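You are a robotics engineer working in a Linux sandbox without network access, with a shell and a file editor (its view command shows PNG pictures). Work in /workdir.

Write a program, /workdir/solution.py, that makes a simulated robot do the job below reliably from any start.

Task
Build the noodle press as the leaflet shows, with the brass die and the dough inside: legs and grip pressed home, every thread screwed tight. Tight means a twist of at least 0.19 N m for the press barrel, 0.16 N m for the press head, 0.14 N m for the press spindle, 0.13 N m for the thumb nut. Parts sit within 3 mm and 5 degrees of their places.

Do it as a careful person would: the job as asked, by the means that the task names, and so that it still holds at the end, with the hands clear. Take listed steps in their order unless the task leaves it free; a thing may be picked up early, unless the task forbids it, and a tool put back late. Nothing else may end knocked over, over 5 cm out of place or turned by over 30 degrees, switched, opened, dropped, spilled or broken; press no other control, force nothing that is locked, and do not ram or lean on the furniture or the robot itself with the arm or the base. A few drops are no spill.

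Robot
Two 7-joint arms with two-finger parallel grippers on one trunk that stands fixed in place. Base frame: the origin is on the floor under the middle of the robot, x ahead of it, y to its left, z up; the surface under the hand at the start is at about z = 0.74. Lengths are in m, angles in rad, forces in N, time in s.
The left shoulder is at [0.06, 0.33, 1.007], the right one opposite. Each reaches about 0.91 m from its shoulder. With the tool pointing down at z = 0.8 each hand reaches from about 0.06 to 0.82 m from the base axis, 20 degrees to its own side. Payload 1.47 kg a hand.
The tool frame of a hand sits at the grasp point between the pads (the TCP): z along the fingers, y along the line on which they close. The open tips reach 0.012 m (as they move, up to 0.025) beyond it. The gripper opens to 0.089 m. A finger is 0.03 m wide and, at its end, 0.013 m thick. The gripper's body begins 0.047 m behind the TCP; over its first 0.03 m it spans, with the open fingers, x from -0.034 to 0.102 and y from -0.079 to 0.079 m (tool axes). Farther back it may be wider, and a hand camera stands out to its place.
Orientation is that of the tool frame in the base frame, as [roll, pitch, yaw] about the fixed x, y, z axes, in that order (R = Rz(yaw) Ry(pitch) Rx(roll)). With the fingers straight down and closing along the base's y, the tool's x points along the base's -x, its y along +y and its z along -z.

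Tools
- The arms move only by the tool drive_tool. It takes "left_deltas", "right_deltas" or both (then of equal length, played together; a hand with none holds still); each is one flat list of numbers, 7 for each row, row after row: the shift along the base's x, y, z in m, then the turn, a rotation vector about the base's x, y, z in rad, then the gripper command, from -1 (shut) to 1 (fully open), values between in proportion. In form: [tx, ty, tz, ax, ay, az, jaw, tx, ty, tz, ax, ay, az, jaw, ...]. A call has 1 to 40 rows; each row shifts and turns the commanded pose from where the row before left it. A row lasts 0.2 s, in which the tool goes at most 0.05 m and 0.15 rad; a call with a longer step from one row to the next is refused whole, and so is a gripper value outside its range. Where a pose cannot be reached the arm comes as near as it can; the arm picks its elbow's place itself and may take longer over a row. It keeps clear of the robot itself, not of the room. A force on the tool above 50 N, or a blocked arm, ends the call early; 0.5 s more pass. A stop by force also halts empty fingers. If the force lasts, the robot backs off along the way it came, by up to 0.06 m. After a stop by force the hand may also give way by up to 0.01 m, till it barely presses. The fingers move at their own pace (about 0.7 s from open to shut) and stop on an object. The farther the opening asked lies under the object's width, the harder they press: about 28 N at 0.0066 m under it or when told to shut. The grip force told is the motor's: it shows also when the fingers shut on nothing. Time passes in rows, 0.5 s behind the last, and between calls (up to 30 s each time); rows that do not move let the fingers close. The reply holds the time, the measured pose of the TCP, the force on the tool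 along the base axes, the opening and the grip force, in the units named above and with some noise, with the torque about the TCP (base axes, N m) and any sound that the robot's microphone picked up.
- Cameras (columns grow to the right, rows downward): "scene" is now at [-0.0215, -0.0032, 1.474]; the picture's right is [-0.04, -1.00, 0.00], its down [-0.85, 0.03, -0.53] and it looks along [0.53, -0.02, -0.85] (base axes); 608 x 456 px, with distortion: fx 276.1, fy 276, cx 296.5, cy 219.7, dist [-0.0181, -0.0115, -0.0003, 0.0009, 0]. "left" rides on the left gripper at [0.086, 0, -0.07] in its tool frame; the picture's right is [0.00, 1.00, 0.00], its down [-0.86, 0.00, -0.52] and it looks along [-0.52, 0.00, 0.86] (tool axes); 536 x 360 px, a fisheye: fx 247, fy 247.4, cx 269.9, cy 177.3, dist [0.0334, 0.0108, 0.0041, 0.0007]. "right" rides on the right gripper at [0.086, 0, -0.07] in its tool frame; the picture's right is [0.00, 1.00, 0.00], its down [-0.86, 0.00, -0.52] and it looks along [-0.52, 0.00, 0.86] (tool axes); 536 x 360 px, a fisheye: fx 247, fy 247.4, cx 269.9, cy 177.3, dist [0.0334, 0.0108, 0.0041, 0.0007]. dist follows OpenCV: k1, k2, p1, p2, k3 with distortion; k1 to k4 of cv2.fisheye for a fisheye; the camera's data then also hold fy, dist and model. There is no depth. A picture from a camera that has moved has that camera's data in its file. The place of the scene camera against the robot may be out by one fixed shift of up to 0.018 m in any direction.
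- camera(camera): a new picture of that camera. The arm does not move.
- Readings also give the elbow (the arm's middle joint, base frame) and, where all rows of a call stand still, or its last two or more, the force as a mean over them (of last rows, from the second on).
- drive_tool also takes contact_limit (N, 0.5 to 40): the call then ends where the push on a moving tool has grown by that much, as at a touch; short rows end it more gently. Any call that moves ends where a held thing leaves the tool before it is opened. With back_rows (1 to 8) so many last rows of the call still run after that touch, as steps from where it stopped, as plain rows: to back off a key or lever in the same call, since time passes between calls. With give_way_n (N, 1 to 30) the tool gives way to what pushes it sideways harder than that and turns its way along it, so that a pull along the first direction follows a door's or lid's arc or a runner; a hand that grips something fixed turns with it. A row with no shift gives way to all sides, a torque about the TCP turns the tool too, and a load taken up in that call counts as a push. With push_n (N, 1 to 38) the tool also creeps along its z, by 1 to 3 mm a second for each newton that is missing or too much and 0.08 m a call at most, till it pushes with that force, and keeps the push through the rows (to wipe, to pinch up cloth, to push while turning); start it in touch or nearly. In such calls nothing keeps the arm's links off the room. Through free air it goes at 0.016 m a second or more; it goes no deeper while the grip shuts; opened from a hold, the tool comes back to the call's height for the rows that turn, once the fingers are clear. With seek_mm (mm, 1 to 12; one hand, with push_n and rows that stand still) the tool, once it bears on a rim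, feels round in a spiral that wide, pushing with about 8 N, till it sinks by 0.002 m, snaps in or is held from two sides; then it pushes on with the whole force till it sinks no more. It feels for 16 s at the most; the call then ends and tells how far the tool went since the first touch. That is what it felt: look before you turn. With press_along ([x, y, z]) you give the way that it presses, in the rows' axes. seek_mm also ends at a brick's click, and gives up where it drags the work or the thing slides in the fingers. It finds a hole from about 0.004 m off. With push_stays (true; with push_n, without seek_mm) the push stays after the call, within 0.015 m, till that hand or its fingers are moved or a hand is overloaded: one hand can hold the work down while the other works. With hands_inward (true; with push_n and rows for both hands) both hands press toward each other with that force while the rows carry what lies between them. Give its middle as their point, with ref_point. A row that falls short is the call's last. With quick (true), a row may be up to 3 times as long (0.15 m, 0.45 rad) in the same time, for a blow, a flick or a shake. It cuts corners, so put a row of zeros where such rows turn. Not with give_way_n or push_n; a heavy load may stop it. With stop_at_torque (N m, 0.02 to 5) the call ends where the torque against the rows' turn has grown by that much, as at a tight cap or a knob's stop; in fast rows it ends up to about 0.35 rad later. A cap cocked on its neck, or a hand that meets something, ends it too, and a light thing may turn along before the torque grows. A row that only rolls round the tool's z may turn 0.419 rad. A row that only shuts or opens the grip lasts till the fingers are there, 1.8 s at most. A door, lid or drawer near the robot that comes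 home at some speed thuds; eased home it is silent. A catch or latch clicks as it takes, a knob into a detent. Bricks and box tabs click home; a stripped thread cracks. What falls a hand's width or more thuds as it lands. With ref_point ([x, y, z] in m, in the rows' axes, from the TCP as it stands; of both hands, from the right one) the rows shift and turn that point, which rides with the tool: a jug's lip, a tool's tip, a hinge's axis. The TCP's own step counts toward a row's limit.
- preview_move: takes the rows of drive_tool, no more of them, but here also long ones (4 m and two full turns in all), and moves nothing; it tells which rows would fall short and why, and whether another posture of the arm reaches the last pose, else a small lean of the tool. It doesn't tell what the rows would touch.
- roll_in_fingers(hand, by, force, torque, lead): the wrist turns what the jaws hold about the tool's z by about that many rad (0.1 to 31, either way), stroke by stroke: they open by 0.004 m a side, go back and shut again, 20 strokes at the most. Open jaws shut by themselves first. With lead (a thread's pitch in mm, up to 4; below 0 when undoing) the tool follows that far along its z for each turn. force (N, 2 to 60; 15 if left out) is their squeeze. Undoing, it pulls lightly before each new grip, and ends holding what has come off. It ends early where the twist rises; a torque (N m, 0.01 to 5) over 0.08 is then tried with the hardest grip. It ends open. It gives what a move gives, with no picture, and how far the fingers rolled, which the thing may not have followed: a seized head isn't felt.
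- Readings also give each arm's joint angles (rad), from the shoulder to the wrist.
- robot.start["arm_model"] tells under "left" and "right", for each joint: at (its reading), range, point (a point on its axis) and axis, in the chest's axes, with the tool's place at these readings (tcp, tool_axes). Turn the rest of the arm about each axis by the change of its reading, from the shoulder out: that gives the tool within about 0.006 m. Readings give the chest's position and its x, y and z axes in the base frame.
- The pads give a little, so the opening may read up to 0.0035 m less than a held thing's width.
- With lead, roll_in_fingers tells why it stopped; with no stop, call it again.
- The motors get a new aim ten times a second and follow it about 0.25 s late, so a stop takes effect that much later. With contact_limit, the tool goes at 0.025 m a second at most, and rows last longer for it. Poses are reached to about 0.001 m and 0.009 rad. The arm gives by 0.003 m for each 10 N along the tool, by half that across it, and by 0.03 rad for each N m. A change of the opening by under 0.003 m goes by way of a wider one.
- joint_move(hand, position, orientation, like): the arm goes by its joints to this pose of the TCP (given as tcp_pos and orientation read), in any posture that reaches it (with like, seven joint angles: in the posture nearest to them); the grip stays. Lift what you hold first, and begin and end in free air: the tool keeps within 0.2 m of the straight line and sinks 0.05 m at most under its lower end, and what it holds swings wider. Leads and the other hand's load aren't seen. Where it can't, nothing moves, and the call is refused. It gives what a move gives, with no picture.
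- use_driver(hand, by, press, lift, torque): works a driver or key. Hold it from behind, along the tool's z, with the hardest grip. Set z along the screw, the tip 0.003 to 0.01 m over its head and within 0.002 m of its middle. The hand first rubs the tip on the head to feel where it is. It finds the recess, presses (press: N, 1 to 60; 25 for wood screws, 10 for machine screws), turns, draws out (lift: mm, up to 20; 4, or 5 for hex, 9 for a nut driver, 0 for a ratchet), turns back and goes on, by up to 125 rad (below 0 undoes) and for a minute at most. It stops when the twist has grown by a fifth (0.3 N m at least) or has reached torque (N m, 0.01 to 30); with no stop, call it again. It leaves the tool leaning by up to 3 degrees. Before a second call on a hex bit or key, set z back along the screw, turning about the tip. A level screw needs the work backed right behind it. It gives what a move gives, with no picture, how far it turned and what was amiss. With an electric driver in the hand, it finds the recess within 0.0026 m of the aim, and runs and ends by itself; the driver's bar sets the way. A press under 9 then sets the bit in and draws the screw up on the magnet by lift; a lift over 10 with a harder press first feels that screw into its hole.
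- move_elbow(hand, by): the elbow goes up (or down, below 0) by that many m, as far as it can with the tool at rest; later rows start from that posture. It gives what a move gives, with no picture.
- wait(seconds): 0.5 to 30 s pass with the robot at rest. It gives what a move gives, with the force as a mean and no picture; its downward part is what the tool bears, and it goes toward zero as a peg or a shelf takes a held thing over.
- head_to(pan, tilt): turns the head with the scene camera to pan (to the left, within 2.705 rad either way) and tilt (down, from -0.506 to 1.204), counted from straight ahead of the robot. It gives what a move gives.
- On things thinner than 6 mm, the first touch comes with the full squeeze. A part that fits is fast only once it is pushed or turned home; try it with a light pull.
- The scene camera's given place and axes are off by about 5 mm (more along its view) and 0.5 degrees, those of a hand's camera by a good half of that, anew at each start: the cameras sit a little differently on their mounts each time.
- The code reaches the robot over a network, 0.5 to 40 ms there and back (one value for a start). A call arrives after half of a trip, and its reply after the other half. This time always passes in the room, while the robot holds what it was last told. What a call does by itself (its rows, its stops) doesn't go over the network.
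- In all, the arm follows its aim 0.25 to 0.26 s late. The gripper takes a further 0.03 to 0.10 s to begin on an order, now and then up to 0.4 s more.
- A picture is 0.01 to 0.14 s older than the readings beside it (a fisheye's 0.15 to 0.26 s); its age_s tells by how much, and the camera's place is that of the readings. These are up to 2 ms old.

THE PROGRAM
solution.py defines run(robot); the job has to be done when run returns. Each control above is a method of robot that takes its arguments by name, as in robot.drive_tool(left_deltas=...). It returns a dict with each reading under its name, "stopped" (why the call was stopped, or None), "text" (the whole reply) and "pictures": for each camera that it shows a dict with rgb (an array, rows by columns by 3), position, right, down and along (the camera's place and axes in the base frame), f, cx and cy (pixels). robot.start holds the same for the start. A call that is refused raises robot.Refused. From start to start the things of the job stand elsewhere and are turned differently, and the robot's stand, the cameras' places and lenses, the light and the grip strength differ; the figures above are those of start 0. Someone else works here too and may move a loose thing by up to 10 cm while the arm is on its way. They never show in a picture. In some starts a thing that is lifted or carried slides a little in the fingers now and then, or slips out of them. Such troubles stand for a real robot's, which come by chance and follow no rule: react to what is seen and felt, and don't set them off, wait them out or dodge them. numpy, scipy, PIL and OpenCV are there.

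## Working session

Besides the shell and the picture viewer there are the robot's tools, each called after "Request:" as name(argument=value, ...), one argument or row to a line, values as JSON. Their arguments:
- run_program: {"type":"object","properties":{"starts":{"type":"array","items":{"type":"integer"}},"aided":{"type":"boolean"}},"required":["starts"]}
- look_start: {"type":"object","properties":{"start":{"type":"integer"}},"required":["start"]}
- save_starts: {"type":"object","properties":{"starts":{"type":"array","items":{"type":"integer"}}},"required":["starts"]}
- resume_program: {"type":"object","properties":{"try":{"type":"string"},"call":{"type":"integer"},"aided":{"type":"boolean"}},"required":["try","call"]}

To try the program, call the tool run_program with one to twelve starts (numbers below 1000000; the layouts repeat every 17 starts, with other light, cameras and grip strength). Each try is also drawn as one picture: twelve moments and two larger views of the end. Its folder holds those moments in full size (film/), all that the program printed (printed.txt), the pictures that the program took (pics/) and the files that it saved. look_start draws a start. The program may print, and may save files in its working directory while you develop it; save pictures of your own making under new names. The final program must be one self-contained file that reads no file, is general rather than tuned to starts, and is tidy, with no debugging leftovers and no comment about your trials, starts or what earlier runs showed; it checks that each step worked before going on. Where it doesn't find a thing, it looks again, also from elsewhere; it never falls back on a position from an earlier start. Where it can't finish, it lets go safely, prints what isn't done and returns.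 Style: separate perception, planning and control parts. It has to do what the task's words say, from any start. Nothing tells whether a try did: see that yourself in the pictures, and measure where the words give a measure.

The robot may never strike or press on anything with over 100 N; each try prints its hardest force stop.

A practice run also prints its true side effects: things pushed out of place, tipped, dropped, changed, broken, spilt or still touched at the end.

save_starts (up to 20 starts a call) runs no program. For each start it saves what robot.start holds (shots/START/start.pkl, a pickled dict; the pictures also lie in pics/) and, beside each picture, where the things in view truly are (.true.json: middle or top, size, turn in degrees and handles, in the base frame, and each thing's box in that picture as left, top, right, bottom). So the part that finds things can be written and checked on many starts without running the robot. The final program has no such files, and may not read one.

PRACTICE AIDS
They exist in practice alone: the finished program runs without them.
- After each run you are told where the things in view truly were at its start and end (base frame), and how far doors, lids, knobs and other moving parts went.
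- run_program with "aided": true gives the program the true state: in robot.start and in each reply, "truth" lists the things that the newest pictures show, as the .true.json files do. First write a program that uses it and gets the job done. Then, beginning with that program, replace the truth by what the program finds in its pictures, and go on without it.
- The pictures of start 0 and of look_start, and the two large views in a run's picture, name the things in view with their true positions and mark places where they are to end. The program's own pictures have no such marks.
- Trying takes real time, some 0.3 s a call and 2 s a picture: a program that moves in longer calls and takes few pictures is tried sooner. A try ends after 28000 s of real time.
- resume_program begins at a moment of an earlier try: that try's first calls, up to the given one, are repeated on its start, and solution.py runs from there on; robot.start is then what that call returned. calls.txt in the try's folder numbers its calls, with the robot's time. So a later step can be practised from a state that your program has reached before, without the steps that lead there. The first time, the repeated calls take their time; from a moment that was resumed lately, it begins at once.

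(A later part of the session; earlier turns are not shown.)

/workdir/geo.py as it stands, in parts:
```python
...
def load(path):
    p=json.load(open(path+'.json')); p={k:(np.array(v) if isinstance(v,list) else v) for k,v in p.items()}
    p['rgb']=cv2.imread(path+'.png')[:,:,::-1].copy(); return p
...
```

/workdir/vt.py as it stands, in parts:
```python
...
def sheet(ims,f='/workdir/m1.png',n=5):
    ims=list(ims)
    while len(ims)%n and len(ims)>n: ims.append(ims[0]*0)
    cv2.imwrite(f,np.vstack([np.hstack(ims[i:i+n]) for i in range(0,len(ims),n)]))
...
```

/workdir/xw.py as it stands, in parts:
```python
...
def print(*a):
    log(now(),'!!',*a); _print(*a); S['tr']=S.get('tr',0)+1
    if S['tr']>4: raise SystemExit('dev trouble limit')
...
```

```bash
cd /workdir && cat src/42_grasp.py
```

```text
class Pinch:
    """How the fingers take a part, in mm.

    width: the part's width there. tips: the point between the fingertips, from the upright line about which the grasp
    may be spun. face: the heights between which the pads can bear. room: what the open fingers leave on each side.
    roll: a sideways lean of the hand, for a slanted wall.
    """

    def __init__(self, width, tips, face, room=8, roll=0.0, spins=24, about=(0, 0)):
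        self.width, self.tips, self.face = width * MM, np.array(tips, float) * MM, np.array(face, float) * MM
        self.room, self.roll, self.about = room * MM, roll, np.r_[about, 0] * MM
        self.spins = np.arange(spins) * 2 * math.pi / spins


# The first pinch of a part is the one by which it is fitted; the others only get it out of a tight corner.
PINCHES = {
    LEG: [Pinch(17, (0, 0, 26), (30, 68), 9)],
    DISH: [Pinch(4.5, (0, 42.2, 10), (10, 25), 7.5, roll=-0.43)],
    COLLAR: [Pinch(53.4, (0, 0, 9.3), (8, 17), 7), Pinch(68, (0, 0, 1), (0, 8), 6, spins=6)],
    DIE: [Pinch(46.6, (0, 0, 11), (8, 18), 7), Pinch(46.6, (0, 0, 3), (0, 10), 7)],
    BARREL: [Pinch(53.6, (0, 0, 42), (35, 74), 7)],
    DOUGH: [Pinch(38.4, (0, 0, 28), (14, 37))],
    PISTON: [Pinch(15.8, (0, 0, 18), (14, 28)), Pinch(46.2, (0, 0, 3), (2, 11), 7)],
    HEAD: [Pinch(31.8, (0, 0, 19), (18, 35)), Pinch(60.8, (0, 0, 3), (0, 15), 7)],
    SPINDLE: [Pinch(28, (0, 0, 52), (56.5, 70.5), 9)],
    CRANK: [Pinch(21.8, (6, 0, 2), (0, 11), 7, spins=2), Pinch(11.4, (0, 0, 2), (0, 11), 7, spins=2, about=(32, 0)),
            Pinch(7.8, (0, 0, 13), (12, 26), 7, spins=8, about=(CRANK_ARM, 0))],
    NUT: [Pinch(25, (0, 0, 5), (3.5, 16), 7)],
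    GRIP: [Pinch(21.8, (0, 0, 10), (14, 30), 7)],
}
FITTING_TURN = {COLLAR: COLLAR.period, CRANK: SPINDLE.period}      # the turns after which these fit their seats again
SLENDER = (LEG, SPINDLE)        # these stand poorly on the board, and their long shanks leave room for a leaning hand
SELF_RIGHTING = {COLLAR: 75, CRANK: 60, DIE: 60, HEAD: 45, PISTON: 45}      # from so many degrees these fall upright
LEAST_ROOM = 3.5 * MM


class Grasp:
    """The tool's pose in a part's frame: spun about the part's axis and leaning about the line on which it closes.

    depth and aside shift it along the tool's z and x.
    """

    def __init__(self, shape, pinch, spin=0.0, flip=0, lean=0.0, depth=0.0, aside=0.0, room=None):
        self.shape, self.width, self.spin, self.lean = shape, pinch.width, spin, lean
        self.kind = pinch, flip, lean, depth, aside
        self.opening = pinch.width + 2 * (room or pinch.room)
        R = turn([pinch.roll, lean, 0]) @ yaw_turn(math.pi * flip) @ DOWN
        pivot = np.r_[pinch.tips[:2], pinch.face.mean()] if lean else pinch.tips
        self.tip = tip_reach(pinch.width)
        unspun = Pose(pivot + R @ [aside, 0, depth - self.tip], R)
        self.tool = Pose(pinch.about, yaw_turn(spin)) @ unspun
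        face = unspun.local(pinch.tips * [1, 1, 0] + np.arange(*pinch.face, MM)[:, None] * UP)
        self.hold = MM * np.count_nonzero((np.abs(face[:, 0]) < 0.015) & (face[:, 2] < self.tip))

    def standoff(self):
        """How far back the hand stands when its fingertips are clear of the part."""
        return 0.015 + self.tip - self.tool.local(self.shape.surface())[:, 2].min()

    @property
    def loosened(self):
        """The opening at which the part is let go."""
        return self.width + 0.008


class Move:
    """A planned carry: an arm takes a body with a grasp and brings it to a target pose."""

    def __init__(self, cost, arm, body, grasp, target):
        self.cost, self.arm, self.body, self.grasp, self.target = cost, arm, body, grasp, target
        self.final = False      # whether the target is the body's place in the press


def backed(tool, distance):
    return tool.shifted(-distance * tool.axis)


def cheapest(moves):
    return min((move for move in moves if move), key=lambda move: move.cost, default=None)


def first(moves):
    return next(filter(None, moves), None)


def both_ways(*degrees):
    return [sign * math.radians(angle) for angle in degrees for sign in (-1, 1)]


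def resting(shape, spot, R):
    """The pose at which a part so turned lies with its middle over a spot and its lowest point on it."""
    return Pose(spot - R @ shape.middle * [1, 1, 0] - (shape.surface() @ R[2]).min() * UP, R)


class Planner:
    """Chooses hands, grasps and ways."""

    LEANS = both_ways(15, 30, 45, 60)
    STEEPEST = 1.08     # the tool's greatest angle from straight down
    HOVER = 0.02        # a carried part is looked at so far over its seat's entry
    ALL_TURNS = np.arange(24) * math.pi / 12

    def __init__(self, world, arms):
        self.world, self.arms = world, arms
        self.failures = []      # tool poses at which a grasp went wrong
        self.shortfalls = []    # (kinematics, tool pose) where an arm stopped short

    def space(self, arm, without=None, other_parked=True):
        other = next(other for other in self.arms if other is not arm)
        return Space(self.world, arm, other, other.parked_angles if other_parked else other.angles, without)

    def stance_cost(self, space, poses, opening, least_gap):
        """The cost of coming to the first of these tool poses from the others; None where the arm cannot."""
        apart = np.linalg.norm((poses[0].p - space.other_hand)[:2])
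        barred = any(np.linalg.norm(tool.p - pose.p) < 0.04 and tool.axis @ pose.axis > 0.95
                     for kinematics, tool in self.shortfalls if kinematics is space.kinematics for pose in poses)
        angles = space.kinematics.solve(poses[0]) if apart > 0.2 and not barred else None
        gap = -1.0 if angles is None else min(space.hand_gap(pose, opening) for pose in poses)
        if gap < least_gap:
            return None
        postures = [angles] + [space.kinematics.solve(pose, angles) for pose in poses[1:]]
        if any(posture is None or space.arm_gap(posture) < 0.01 for posture in postures):
            return None
        trunk = min(map(space.trunk_gap, postures))
        if trunk < 0:
            return None
        elbow = max(0.0, 1.4 - min(posture[3] for posture in postures)) + 3 * max(0.0, angles[3] - 2.75)
        wrist = sum(0.05 * angles[[4, 6]] ** 2 + 0.01 * angles[[4, 6]] ** 4) + math.acos(min(1.0, -poses[0].axis[2]))
        failed = sum(np.linalg.norm(tool.p - poses[0].p) < 0.02 and np.linalg.norm(rotvec(tool.R.T @ poses[0].R)) < 0.6
                     for tool in self.failures)
        crowding = 3 * (1 - min(gap, 0.012) / 0.012) ** 2 + 3 * max(0.0, 0.3 - apart) + 30 * max(0.0, 0.04 - trunk)
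        return crowding + elbow + wrist + 2 * failed

    def deepest(self, space, body, own, pinch, spin, flip, lean, aside, room):
        """The grasp of this kind that goes deepest with the fingers clear of everything, or None."""
        for depth in np.arange(10, -7, -2) * MM if lean else np.arange(0, -9, -2) * MM:
            grasp = Grasp(body.shape, pinch, spin, flip, lean, depth, aside, room)
            tool = body.pose @ grasp.tool
            if -tool.axis[2] < math.cos(self.STEEPEST) or abs(tool.R[2, 1]) > 0.4 + abs(pinch.roll):
                return None
            if (grasp.hold >= 0.004 and space.hand_height(tool, grasp.width) > MM
                    and space.hand_height(tool, grasp.opening) > MM and space.hand_gap(tool, grasp.opening) > 0.002
                    and not (lean and space.hand_gap(tool, grasp.opening, own) < MM)):
                return grasp
        return None

    def picks(self, space, body, leans, cramped=False):
        """The best grasps, with their costs, by which an arm can take a body up."""
        if np.linalg.norm((body.middle - space.kinematics.shoulder)[:2]) > 0.75 + 0.15 * any(leans):
            return []
        uphill = body.pose.R[2, :2] if body.pose.tilt > 0.02 and body.shape.period < 2 else (1, 0)
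        asides, rooms = ((0.0, -0.007, 0.007), (None, LEAST_ROOM)) if cramped else ((0.0,), (None,))
        own, picks = body.points(), []
        for pinch in PINCHES[body.shape][:None if cramped else 1]:
            for spin, flip, lean, aside, room in itertools.product(
                    pinch.spins + math.atan2(uphill[1], uphill[0]), range(1 + bool(pinch.roll)), leans, asides, rooms):
                grasp = self.deepest(space, body, own, pinch, spin, flip, lean, aside, room)
                if grasp:
                    tool = body.pose @ grasp.tool
                    cost = self.stance_cost(space, [tool, backed(tool, grasp.standoff), tool.raised(0.03)],
                                            grasp.opening, 0.002)
                    if cost is not None:
                        firmness = min(grasp.hold, 0.012) + min(grasp.kind[3], 0) / 2 - abs(aside) / 3
                        picks.append((cost + 0.5 * abs(lean) + 0.8 * bool(room) - 100 * firmness, grasp))
        return sorted(picks, key=lambda pick: pick[0])[:16]

    def carry(self, arm, space, body, picks, targets, hover, may_drop=0.0):
        """The cheapest move of a body by one of these picks; targets(grasp) gives the poses at which it may arrive."""
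        costs, moves = {}, []
        for cost, grasp in picks:
            for target in targets(grasp):
                tool = target @ grasp.tool
                key = grasp.kind, tuple(np.round(tool.R, 2).ravel()), tuple(np.round(tool.p, 3))
                if key not in costs:
                    drop = max(0.0, MM - space.hand_height(tool, grasp.loosened))
                    tool = tool.raised(drop)
                    fits = -tool.axis[2] > math.cos(self.STEEPEST) and drop <= may_drop
                    costs[key] = drop, self.stance_cost(space, [tool, tool.raised(hover), backed(tool, grasp.standoff)],
                                                        grasp.loosened, 0.0005) if fits else None
                drop, arrival = costs[key]
                if arrival is not None:
                    middle = target.apply(body.shape.middle)
                    liking = 40 * (middle[2] - TABLE) if may_drop else 20 * (middle - target.p)[0]
                    moves.append(Move(cost + arrival + 200 * drop + liking, arm, body, grasp, target.raised(drop)))
        return cheapest(moves)

    def to_press(self, body, step, leans=(0.0,)):
        """A move straight to the step's seat, or None."""
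        seat, period = self.world.seat_of(step).raised(step.rest), FITTING_TURN.get(body.shape)

        def targets(grasp):
            angles = np.arange(0, 6.28, period) if period else self.ALL_TURNS - grasp.spin
            return [seat.turned(yaw_turn(angle), seat.p) for angle in angles]

        spaces = [(arm, self.space(arm, body)) for arm in self.arms]
        move = cheapest(self.carry(arm, space, body, self.picks(space, body, leans), targets,
                                   step.entry - step.rest + self.HOVER) for arm, space in spaces)
        if move:
            move.final = True
        return move

    def free_spots(self, body, near):
        """Places on the board with room round them, the nearest to a place first."""
        reach = np.linalg.norm((body.shape.surface() - body.shape.middle)[:, :2 + (body.pose.tilt > 0.8)], axis=1).max()
        spots = self.world.board.pose.apply(level_grid((-0.12, -0.36), (0.13, 0.37), 0.02, BOARD.height).reshape(-1, 3))
        others = np.vstack([other.points() for other in self.world.bodies if other is not body])
        room = cKDTree(others[:, :2]).query(spots[:, :2])[0] - reach
        order = np.argsort(np.linalg.norm(spots - near, axis=1) + 4 * np.maximum(0, 0.06 - room))
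        chosen = []
        for spot in spots[order[room[order] > 0.015]]:
            if all(np.linalg.norm(spot - other) > 0.05 for other in chosen):
                chosen.append(spot)
        return chosen[:12]

    def to_board(self, body, tilt, leans, cramped, onward):
        """A move that sets a body, so tilted, on a free spot from which an onward move can be found; or None."""
        def targets(spot, grasp):
            R = turn([0, -tilt, 0]) @ yaw_turn(math.pi * (grasp.lean < 0) - grasp.spin)
            return [resting(body.shape, spot, yaw_turn(angle) @ R) for angle in self.ALL_TURNS[::2]]

        spaces = [(arm, self.space(arm, body)) for arm in self.arms]
        hands = [(arm, space, body, self.picks(space, body, leans, cramped)) for arm, space in spaces]
        options = []
        for rank, spot in enumerate(self.free_spots(body, self.world.press[0].pose.p)):
            move = cheapest(self.carry(*hand, functools.partial(targets, spot), self.HOVER, 0.012) for hand in hands)
            options += [(move.cost + 0.08 * rank, move, spot)] if move else []
        start = body.pose
        for _, move, spot in sorted(options, key=lambda option: option[0]):
            righted = swing(move.target.axis, UP) if tilt < math.pi / 2 else np.eye(3)
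            body.pose = resting(body.shape, spot, righted @ move.target.R)
            try:
                if onward():
                    return move
            finally:
                body.pose = start
        return None

    def next_move(self, bodies, step):
        """The move that brings one of these like parts to the step's seat, or a stage nearer to it; or None."""
        def direct(body):
            return self.to_press(body, step) or body.shape in SLENDER and self.to_press(body, step, self.LEANS)

        def stood_up(body, leans, cramped=False, tilt=0.0):
            return self.to_board(body, tilt, leans, cramped, lambda: self.to_press(body, step))

        def tipped_up(body):
            tries = itertools.product(range(15, SELF_RIGHTING.get(body.shape, 0) + 1, 15), (30, 45, 60))
            return first(stood_up(body, both_ways(tilt + lean), True, math.radians(tilt)) for tilt, lean in tries)

        def laid_down(body):
            leans = (75, 90) if body.pose.tilt < 1.9 else (120, 135, 150)
            return body.shape.period < 2 and body.pose.tilt > 0.8 and first(
                self.to_board(body, math.pi / 2, both_ways(lean), True,
                              lambda: direct(body) or stood_up(body, self.LEANS) or tipped_up(body)) for lean in leans)

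        stages = (lambda body: self.to_press(body, step), direct,
                  lambda body: body.pose.tilt < 0.02 and stood_up(body, [0.0]),
                  lambda body: stood_up(body, [0.0] + self.LEANS),
                  lambda body: body.pose.tilt < 1.3 and stood_up(body, [0.0] + self.LEANS[:6], True),
                  tipped_up, laid_down, lambda body: stood_up(body, self.LEANS[4:], True))
        return first(stage(body) for stage in stages for body in bodies)

    def spot_for_load(self, arm):
        """A pose on the board at which an arm can put down what it holds."""
        space, shape = self.space(arm), arm.load.shape
        for spot in self.free_spots(arm.load, arm.pose.p):
            options = []
            for yaw, tilt in itertools.product(self.ALL_TURNS[::2], {0.0, 1.2 * (shape is LEG)}):
                target = resting(shape, spot, yaw_turn(yaw) @ turn(tilt * arm.grip.R[1]))
                tool = arm.tool_for(target)
                drop = max(0.0, MM - space.hand_height(tool, arm.opening))
                way = [tool.raised(drop), tool.raised(drop + 0.04)]
                cost = self.stance_cost(space, way, arm.opening + 0.008, 0.003)
                if cost is not None:
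                    options.append((cost + 200 * drop, target.raised(drop)))
            if options:
                return min(options, key=lambda option: option[0])[1]
        raise Trouble(f"there is no room to put the {shape.name} down")

    def regrasp(self, body):
        """A move that only takes hold of a body, along its axis."""
        return cheapest(Move(cost, arm, body, grasp, body.pose) for arm in self.arms
                        for cost, grasp in self.picks(self.space(arm, body), body, (0.0,)))

    def push_on(self, dish, away):
        """An arm, and three tool poses through which its shut fingers push the dish back from where it has slid."""
        asides, options = [0] + both_ways(10, 20, 35, 50), []
        for arm in self.arms:
            space = self.space(arm, dish)
            for aside, lean, flip in itertools.product(asides, (0.45, 0.6, 0.75), (0, math.pi)):
                out = yaw_turn(aside) @ unit(away)
                leaning = yaw_turn(math.atan2(out[1], out[0])) @ turn([0, lean, 0])
                on_wall = dish.top + swing(UP, dish.pose.axis) @ (0.0502 * out - 0.006 * UP)
                touching = Pose(on_wall + leaning @ [0.0155, 0, tip_reach(0)], leaning @ pointing_down(flip))
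                start, end = touching.shifted(0.008 * out), touching.shifted(-(away @ out + 0.002) * out)
                cost = self.stance_cost(space, [end, start, backed(start, 0.03)], 0.0, 0.001)
                if cost is not None:
                    options.append((cost + 8 * abs(aside), arm, (backed(start, 0.03), start, end)))
        if not options:
            raise Trouble("no hand gets at the dish")
        return min(options, key=lambda option: option[0])[1:]

    # Ways through the free room

    def column(self, space, pose, angles, opening, load):
        """Stations (pose, angles, gap) from a pose upward.

        They draw toward the shoulder where the arm would not reach, and away from the press where it is overhead.
        """
        stations = [(pose, angles, space.gap(pose, angles, opening, load))]
        while pose.p[2] < 1.17 and len(stations) < 30:
            inward = unit((space.kinematics.shoulder - pose.p) * [1, 1, 0])
            outward = unit((pose.p - self.world.press[0].pose.p) * [1, 1, 0])
            shifts = [0.025 * UP + pull * inward for pull in np.arange(0, 0.06, 0.008)]
            for shift in shifts + [yaw_turn(angle) @ outward * 0.015 for angle in [0] + both_ways(35, 70)]:
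                posture = space.kinematics.solve(pose.shifted(shift), angles)
                gap = -1.0 if posture is None else space.gap(pose.shifted(shift), posture, opening, load)
                if gap >= min(0.003, stations[-1][2] - MM):
                    break
            else:
                break
            pose, angles = pose.shifted(shift), posture
            stations.append((pose, angles, gap))
        return stations

    @staticmethod
    def sweep(kinematics, start, end):
        """Poses and angles along the straight line between two postures."""
        count = math.ceil((np.abs(end - start) / [0.035, 0.04, 0.1, 0.05, 0.1, 0.07, 0.17]).max()) + 1
        return [(kinematics.forward(angles)[0], angles) for angles in np.linspace(start, end, count + 1)]

    def route(self, arm, goal, opening):
        """Three lists of stations that lead to a pose: up, across (the ends of straight joint moves), and down."""
        space, kinematics = self.space(arm, other_parked=False), arm.kinematics
        load = arm.load and arm.grip.apply(arm.load.shape.surface()[::7])
        end = kinematics.solve(goal)
        if end is None:
            raise Trouble("a pose is out of reach")
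        start = kinematics.solve(arm.pose, arm.angles)
        rise = self.column(space, arm.pose, arm.angles if start is None else start, arm.opening, load)
        fall = self.column(space, goal, end, opening, load)
        wanted, options = 0.02 if arm.load else 0.03, []

        def rate(ups, across, downs):
            gap = min(across[0][2], across[-1][2])
            for (_, a, _), (_, b, _) in zip(across, across[1:]):
                for pose, angles in self.sweep(kinematics, a, b):
                    if gap > 0.003:
                        gap = min(gap, space.gap(pose, angles, arm.opening, load))
            options.append((gap, (ups, across, downs)))
            return gap

        for level in np.arange(max(rise[0][0].p[2], fall[0][0].p[2]) + MM, 1.22, 0.025):
            ups, downs = ([station for station in column if station[0].p[2] < level] for column in (rise, fall))
            if rate(ups[1:], [ups[-1], downs[-1]], downs[-2::-1]) >= wanted:
                return options[-1][1]
        folded = (rise[-1][1] + fall[-1][1]) / 2
        folded[1:6] = [-0.3, 0, 1.83, 0, 1.61]
        rate(rise[1:], [rise[-1], (kinematics.forward(folded)[0], folded, 1.0), fall[-1]], fall[-2::-1])
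        gap, way = max(options, key=lambda option: option[0])
        if gap < 0.005:
            raise Trouble("there is no free way")
        return way

    def clear_above(self, arm, pose, opening, wanted=0.02):
        """The lowest reachable pose over this one with that much room round the hand, or None."""
        space = self.space(arm)
        inward = unit((arm.kinematics.shoulder - pose.p) * [1, 1, 0])
        for height, pull in itertools.product(np.arange(0, 0.3, 0.02), np.arange(0, 0.1, 0.02)):
            shifted = pose.shifted(height * UP + pull * inward)
            angles = arm.kinematics.solve(shifted)
            if angles is not None and space.gap(shifted, angles, opening) >= wanted:
                return shifted
        return None

    def nearest_arm(self, place):
        return min(self.arms, key=lambda arm: np.linalg.norm(arm.kinematics.shoulder - place))

    def lookouts(self, arm, place, opening):
        """Up to three poses from which an arm's camera sees a place closely from different sides."""
        bearing = math.atan2(*(place - arm.kinematics.shoulder)[1::-1])
        poses = [self.clear_above(arm, Pose(place + yaw_turn(yaw) @ [-0.025, 0, 0.085], pointing_down(yaw)), opening)
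                 for yaw in bearing + math.pi + np.array([-2.1, 0, 2.1])]
        return [pose for pose in poses if pose]
```

```bash
cd /workdir && cat src/50_arm.py
```

```text
# ======================================================================================
# CONTROL
# ======================================================================================

WIDEST = 0.089
LOAD_GONE = "left the tool"     # the words by which a reply tells of a slip


class Refusal(Trouble):
    """The robot refused a call, and nothing moved."""


class Slip(Trouble):
    """A part has left the fingers."""

    def __init__(self, name, place):
        super().__init__(f"the {name} slipped out of the fingers")
        self.place = place


class Lost(Trouble):
    """A part cannot be found any more."""


def still(rows):
    return [np.zeros(6)] * rows


def creep(shift, step):
    """Rows of at most that length along a straight line."""
    count = max(1, math.ceil(np.linalg.norm(shift) / step))
    return [np.r_[np.asarray(shift) / count, 0, 0, 0]] * count


class Link:
    """The robot, with its newest readings."""

    def __init__(self, robot):
        self.robot, self.readings = robot, robot.start

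    def call(self, control, **arguments):
        try:
            reply = getattr(self.robot, control)(**arguments)
        except self.robot.Refused as refusal:
            raise Refusal(f"{control} was refused: {refusal}") from refusal
        if "time" in reply:
            self.readings = reply
        return reply


class Arm:
    """One arm with its gripper and camera."""

    def __init__(self, link, hand):
        self.link, self.hand = link, hand
        self.kinematics = Kinematics(link.robot.start, hand)
        self.mount = Mount()
        self.aim = self.pose           # the commanded pose, as far as it is known
        self.asked = self.opening      # the opening that the fingers were last told
        self.load = None               # the body in the fingers
        self.grip = None               # its pose in the tool frame
        self.snapped = False           # whether a snap was heard since the load was taken
        self.grasp = None              # the grasp by which it was taken
        self.side = 1 if hand == "left" else -1
        self.parking = Pose([0.33, 0.38 * self.side, 1.12], pointing_down(math.pi))
        self.parked_angles = self.kinematics.solve(self.parking)

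    def read(self, name):
        return np.array(self.link.readings[f"{self.hand}_{name}"], float)

    @property
    def pose(self):
        return Pose(self.read("tcp_pos"), Rotation.from_euler("xyz", self.read("orientation")).as_matrix())

    @property
    def opening(self):
        return float(self.read("opening"))

    @property
    def angles(self):
        return self.read("joint angles")

    @property
    def parked(self):
        return np.linalg.norm(self.pose.p - self.parking.p) < 0.03

    @property
    def load_pose(self):
        return self.pose @ self.grip

    def tool_for(self, pose):
        """The tool's pose at which the load has this one."""
        return pose @ self.grip.inverse()

    def act(self, control, **arguments):
        """Makes a call that moves this arm; gives the reason of a stop, or None."""
        reply = self.link.call(control, **arguments)
        self.aim = self.pose
        self.snapped |= "snap" in reply["text"].partition("heard:")[2].partition("\n")[0]
        if self.load and (LOAD_GONE in (reply["stopped"] or "") or self.opening < self.grasp.width - 0.006):
            name, self.load = self.load.shape.name, None
            raise Slip(name, self.load_pose.p)
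        return reply["stopped"]

    def drive(self, steps, **options):
        """Plays rows of (shift, turn); gives the reason of a stop, or None."""
        jaw = float(np.clip(2 * self.asked / WIDEST - 1, -1, 1))
        for first in range(0, len(steps), 40):
            rows = [float(value) for step in steps[first:first + 40] for value in (*step, jaw)]
            stopped = self.act("drive_tool", **{f"{self.hand}_deltas": rows}, **options)
            if stopped:
                return stopped
        return None

    def steps_through(self, poses, speed=1.0):
        """Rows along straight legs through these poses, starting and ending gently."""
        poses = [self.aim] + list(poses)
        shifts = [b.p - a.p for a, b in zip(poses, poses[1:])]
        turns = [rotvec(b.R @ a.R.T) for a, b in zip(poses, poses[1:])]
        marks = np.r_[0, np.cumsum([max(np.linalg.norm(s) / 0.047, np.linalg.norm(t) / 0.14, 1e-6) / speed
                                    for s, t in zip(shifts, turns)])]
        ramp = int(np.clip(math.ceil(2.2 * math.sqrt(marks[-1] * speed)), 1, 4))
        pace = np.convolve(np.ones(math.ceil(marks[-1])), np.hanning(ramp + 2)[1:-1])
        steps, last = [], poses[0]
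        for mark in np.cumsum(pace) / pace.sum() * marks[-1]:
            leg = min(np.searchsorted(marks, mark, "right"), len(shifts)) - 1
            share = (mark - marks[leg]) / (marks[leg + 1] - marks[leg])
            pose = Pose(poses[leg].p + share * shifts[leg], turn(share * turns[leg]) @ poses[leg].R)
            steps.append(np.r_[pose.p - last.p, rotvec(pose.R @ last.R.T)])
            last = pose
        return steps

    def glide(self, *poses, speed=1.0, rest=1):
        """Moves through these poses in free air."""
        stopped = self.drive(self.steps_through(poses, speed) + still(rest))
        if stopped and LOAD_GONE in stopped:        # a slip that is known already may be told once more
            stopped = self.drive(self.steps_through(poses, speed) + still(rest))
        if stopped:
            raise Trouble(f"the {self.hand} arm met something: {stopped}")
        # Each move ends a little off its aim, by chance; only a larger miss is a lasting one.
        miss = self.pose.p - poses[-1].p
        if np.linalg.norm(miss) < 0.002:
            self.aim = self.pose.shifted(-miss / 2)

    def swing_to(self, pose, angles):
        """Goes to a pose by the joints, which also puts the elbow back up."""
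        stopped = self.act("joint_move", hand=self.hand, position=pose.p.tolist(), like=angles.tolist(),
                           orientation=Rotation.from_matrix(pose.R).as_euler("xyz").tolist())
        if stopped:
            raise Trouble(f"the {self.hand} arm met something: {stopped}")

    def roll(self, angle, pitch, torque):
        """Turns the load about the tool's axis, stroke by stroke; gives the angle rolled and the reason of a stop."""
        stopped = self.act("roll_in_fingers", hand=self.hand, by=angle, force=20, torque=torque,
                           lead=math.copysign(pitch, angle))
        self.asked = self.opening
        rolled = re.search(r"fingers rolled: (\S+)", self.link.readings["text"])
        return abs(float(rolled.group(1))) if rolled else 0.0, stopped

    def set_opening(self, width):
        self.asked = float(np.clip(width, 0, WIDEST))
        self.drive(still(1))

    def look(self):
        picture = self.link.call("camera", camera=self.hand)["pictures"][self.hand]
        return View(picture, self.pose, self.opening, self.mount)
```

```bash
cd /workdir && sed -n 142,165p runs/034_start217/calls.txt && export OMP_NUM_THREADS=1 && cat > h5.py <<'E'
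from vt import *
d='runs/034_start217/pics/'
fs=[d+n+'_right.png' for n in ('020','025','163','165','167','172','181','183','185')]
for f in fs: print(f,np.round(json.load(open(f[:-3]+'json'))['position'],3))
sheet([cv2.imread(f) for f in fs],n=3)
E
python3 h5.py; ls runs/034_start217/film
```

```text
142 277.5 s drive_tool
143 280.5 s joint_move
144 281.6 s drive_tool
145 281.6 s camera
146 282.6 s drive_tool
147 285.5 s drive_tool
148 287.1 s drive_tool
149 288.2 s drive_tool
150 291.0 s drive_tool
151 294.1 s joint_move
152 295.6 s drive_tool
153 295.7 s camera
154 298.9 s joint_move
155 298.9 s camera
156 302.1 s joint_move
157 302.1 s camera
158 306.3 s drive_tool
159 309.1 s joint_move
160 312.8 s joint_move
161 314.3 s drive_tool
162 314.3 s camera
163 318.9 s joint_move
164 318.9 s camera
165 321.0 s joint_move
runs/034_start217/pics/020_right.png [ 0.359 -0.526  1.12 ]
runs/034_start217/pics/025_right.png [ 0.6   -0.113  1.119]
runs/034_start217/pics/163_right.png [ 0.437 -0.554  0.938]
runs/034_start217/pics/165_right.png [ 0.624 -0.515  0.939]
runs/034_start217/pics/167_right.png [ 0.495 -0.372  0.938]
runs/034_start217/pics/172_right.png [ 0.593 -0.557  0.914]
runs/034_start217/pics/181_right.png [ 0.476 -0.47   0.924]
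runs/034_start217/pics/183_right.png [ 0.653 -0.393  0.924]
runs/034_start217/pics/185_right.png [ 0.496 -0.28   0.924]
00_0s.png
01_21s.png
02_42s.png
03_93s.png
04_122s.png
05_145s.png
06_174s.png
07_206s.png
08_245s.png
09_313s.png
10_381s.png
11_442s.png
```

View /workdir/m1.png

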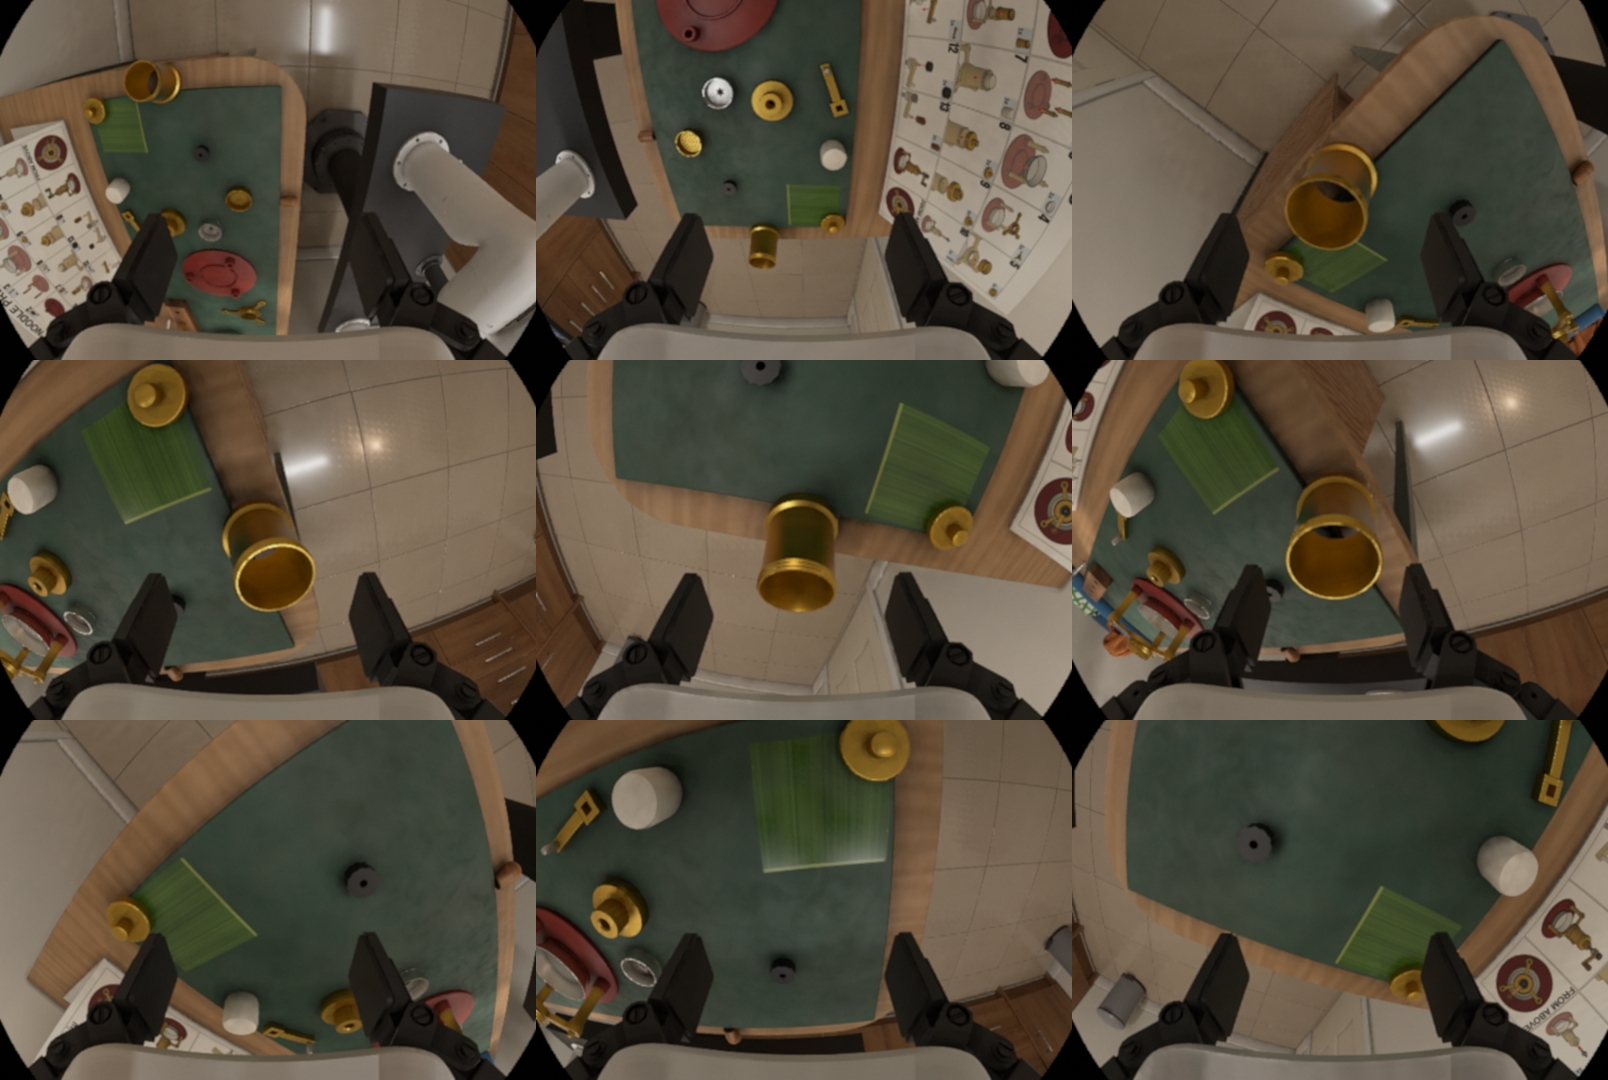

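```bash
cd /workdir && export OMP_NUM_THREADS=1 && python3 - <<'E'
import glob,json,numpy as np
calls=[l.split() for l in open('runs/034_start212/calls.txt')]
cams=[c for c in calls if c[3]=='camera']
fs=[f for f in sorted(glob.glob('runs/034_start212/pics/*.json')) if '/000_' not in f]
print(len(cams),len(fs))
for c,f in zip(cams,fs):
    if 560<float(c[1])<1250:
        j=json.load(open(f)); print(c[0],c[1],f.split('/')[-1][:-5],np.round(j['position'],3),np.round(j['along'],2))
E
```

```text
117 117
239 565.1 274_left [ 0.727 -0.005  0.924] [-0.46  0.23 -0.86]
243 570.8 278_left [0.639 0.148 0.926] [ 0.03 -0.51 -0.86]
247 600.1 283_left [0.768 0.188 0.844] [-0.33 -0.69 -0.64]
254 612.1 290_left [0.258 0.352 1.119] [ 0.44  0.29 -0.85]
256 616.7 292_left [0.644 0.499 1.121] [-0.38 -0.35 -0.86]
258 618.9 294_left [0.663 0.192 1.121] [-0.38  0.35 -0.86]
260 623.3 296_left [0.359 0.322 1.12 ] [ 0.36 -0.37 -0.86]
262 629.2 299_left [0.254 0.078 1.12 ] [ 0.46  0.25 -0.85]
264 632.7 301_left [0.646 0.088 1.12 ] [-0.51  0.08 -0.86]
269 641.3 306_right [ 0.259 -0.352  1.119] [ 0.43 -0.29 -0.86]
271 646.0 308_right [ 0.645 -0.499  1.119] [-0.38  0.35 -0.85]
273 648.4 310_right [ 0.664 -0.192  1.119] [-0.38 -0.35 -0.86]
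275 652.8 312_right [ 0.36  -0.322  1.119] [ 0.36  0.37 -0.85]
277 658.8 314_right [ 0.254 -0.079  1.119] [ 0.45 -0.25 -0.86]
279 662.4 317_right [ 0.646 -0.088  1.118] [-0.51 -0.07 -0.86]
284 692.0 322_left [ 0.616 -0.003  0.91 ] [ 0.41  0.31 -0.86]
288 698.6 327_left [0.733 0.053 0.911] [-0.48  0.2  -0.86]
292 705.2 331_left [0.689 0.175 0.91 ] [ 0.07 -0.51 -0.86]
296 741.9 336_left [0.658 0.065 0.895] [ 0.35  0.05 -0.93]
303 750.3 343_left [ 0.615 -0.003  0.909] [ 0.41  0.31 -0.85]
307 756.7 347_left [0.733 0.054 0.91 ] [-0.48  0.2  -0.86]
311 763.2 351_left [0.688 0.173 0.908] [ 0.08 -0.51 -0.85]
315 791.0 356_left [0.768 0.185 0.844] [-0.33 -0.69 -0.64]
322 801.4 363_left [0.361 0.525 1.12 ] [-0.   -0.51 -0.86]
324 803.9 365_left [0.579 0.507 1.121] [ 0.   -0.52 -0.86]
326 808.6 367_left [0.6   0.114 1.12 ] [ 0.    0.52 -0.86]
328 810.4 369_left [0.359 0.094 1.121] [ 0.    0.52 -0.86]
330 815.0 371_left [0.38  0.186 1.121] [-0.   -0.52 -0.86]
332 817.4 373_left [0.55  0.166 1.121] [-0.   -0.52 -0.86]
337 826.8 378_right [ 0.36  -0.527  1.12 ] [ 0.    0.51 -0.86]
339 829.3 381_right [ 0.58  -0.507  1.12 ] [ 0.    0.52 -0.85]
341 834.0 383_right [ 0.599 -0.114  1.119] [ 0.   -0.52 -0.86]
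343 836.0 385_right [ 0.36  -0.094  1.119] [ 0.   -0.52 -0.86]
345 840.6 387_right [ 0.38  -0.186  1.119] [ 0.    0.52 -0.86]
347 842.2 389_right [ 0.55  -0.167  1.119] [-0.    0.52 -0.86]
352 871.8 394_left [ 0.617 -0.002  0.91 ] [ 0.41  0.31 -0.86]
356 878.4 399_left [0.735 0.051 0.91 ] [-0.47  0.2  -0.86]
360 884.8 403_left [0.69  0.176 0.91 ] [ 0.07 -0.51 -0.86]
364 918.4 407_left [0.655 0.064 0.893] [ 0.36  0.04 -0.93]
370 930.5 414_left [0.513 0.273 0.898] [-0.28  0.   -0.96]
378 941.4 422_left [0.399 0.182 0.919] [ 0.33  0.4  -0.86]
380 944.8 424_left [0.58  0.253 0.919] [-0.51  0.07 -0.86]
382 948.0 426_left [0.428 0.372 0.919] [ 0.2  -0.48 -0.86]
385 959.0 429_left [0.488 0.273 0.914] [-0.17 -0.   -0.99]
391 973.0 436_left [ 0.437 -0.04   0.996] [0.37 0.93 0.02]
399 985.1 444_left [0.556 0.029 1.131] [-0.46  0.23 -0.86]
412 1164.3 459_left [0.565 0.06  1.118] [-0.51  0.06 -0.86]
416 1171.5 463_left [0.381 0.018 1.165] [ 0.46  0.24 -0.86]
418 1174.8 465_left [0.575 0.011 1.164] [-0.44  0.27 -0.86]
420 1177.9 467_left [0.482 0.181 1.165] [-0.01 -0.52 -0.86]
425 1190.0 472_right [ 0.31  -0.328  0.913] [ 0.06  0.51 -0.86]
427 1193.2 474_right [ 0.424 -0.173  0.914] [-0.47 -0.2  -0.86]
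429 1196.4 476_right [ 0.232 -0.151  0.914] [ 0.42 -0.3  -0.86]
432 1204.7 479_right [ 0.316 -0.116  0.891] [ 0.11 -0.48 -0.87]
438 1216.2 486_right [0.522 0.135 1.125] [-0.28 -0.42 -0.86]
443 1224.1 491_right [0.524 0.134 1.124] [-0.29 -0.42 -0.86]
447 1232.2 495_right [ 0.445 -0.465  0.866] [ 0.    0.52 -0.85]
453 1245.0 501_right [0.543 0.126 1.126] [-0.39 -0.34 -0.86]
```

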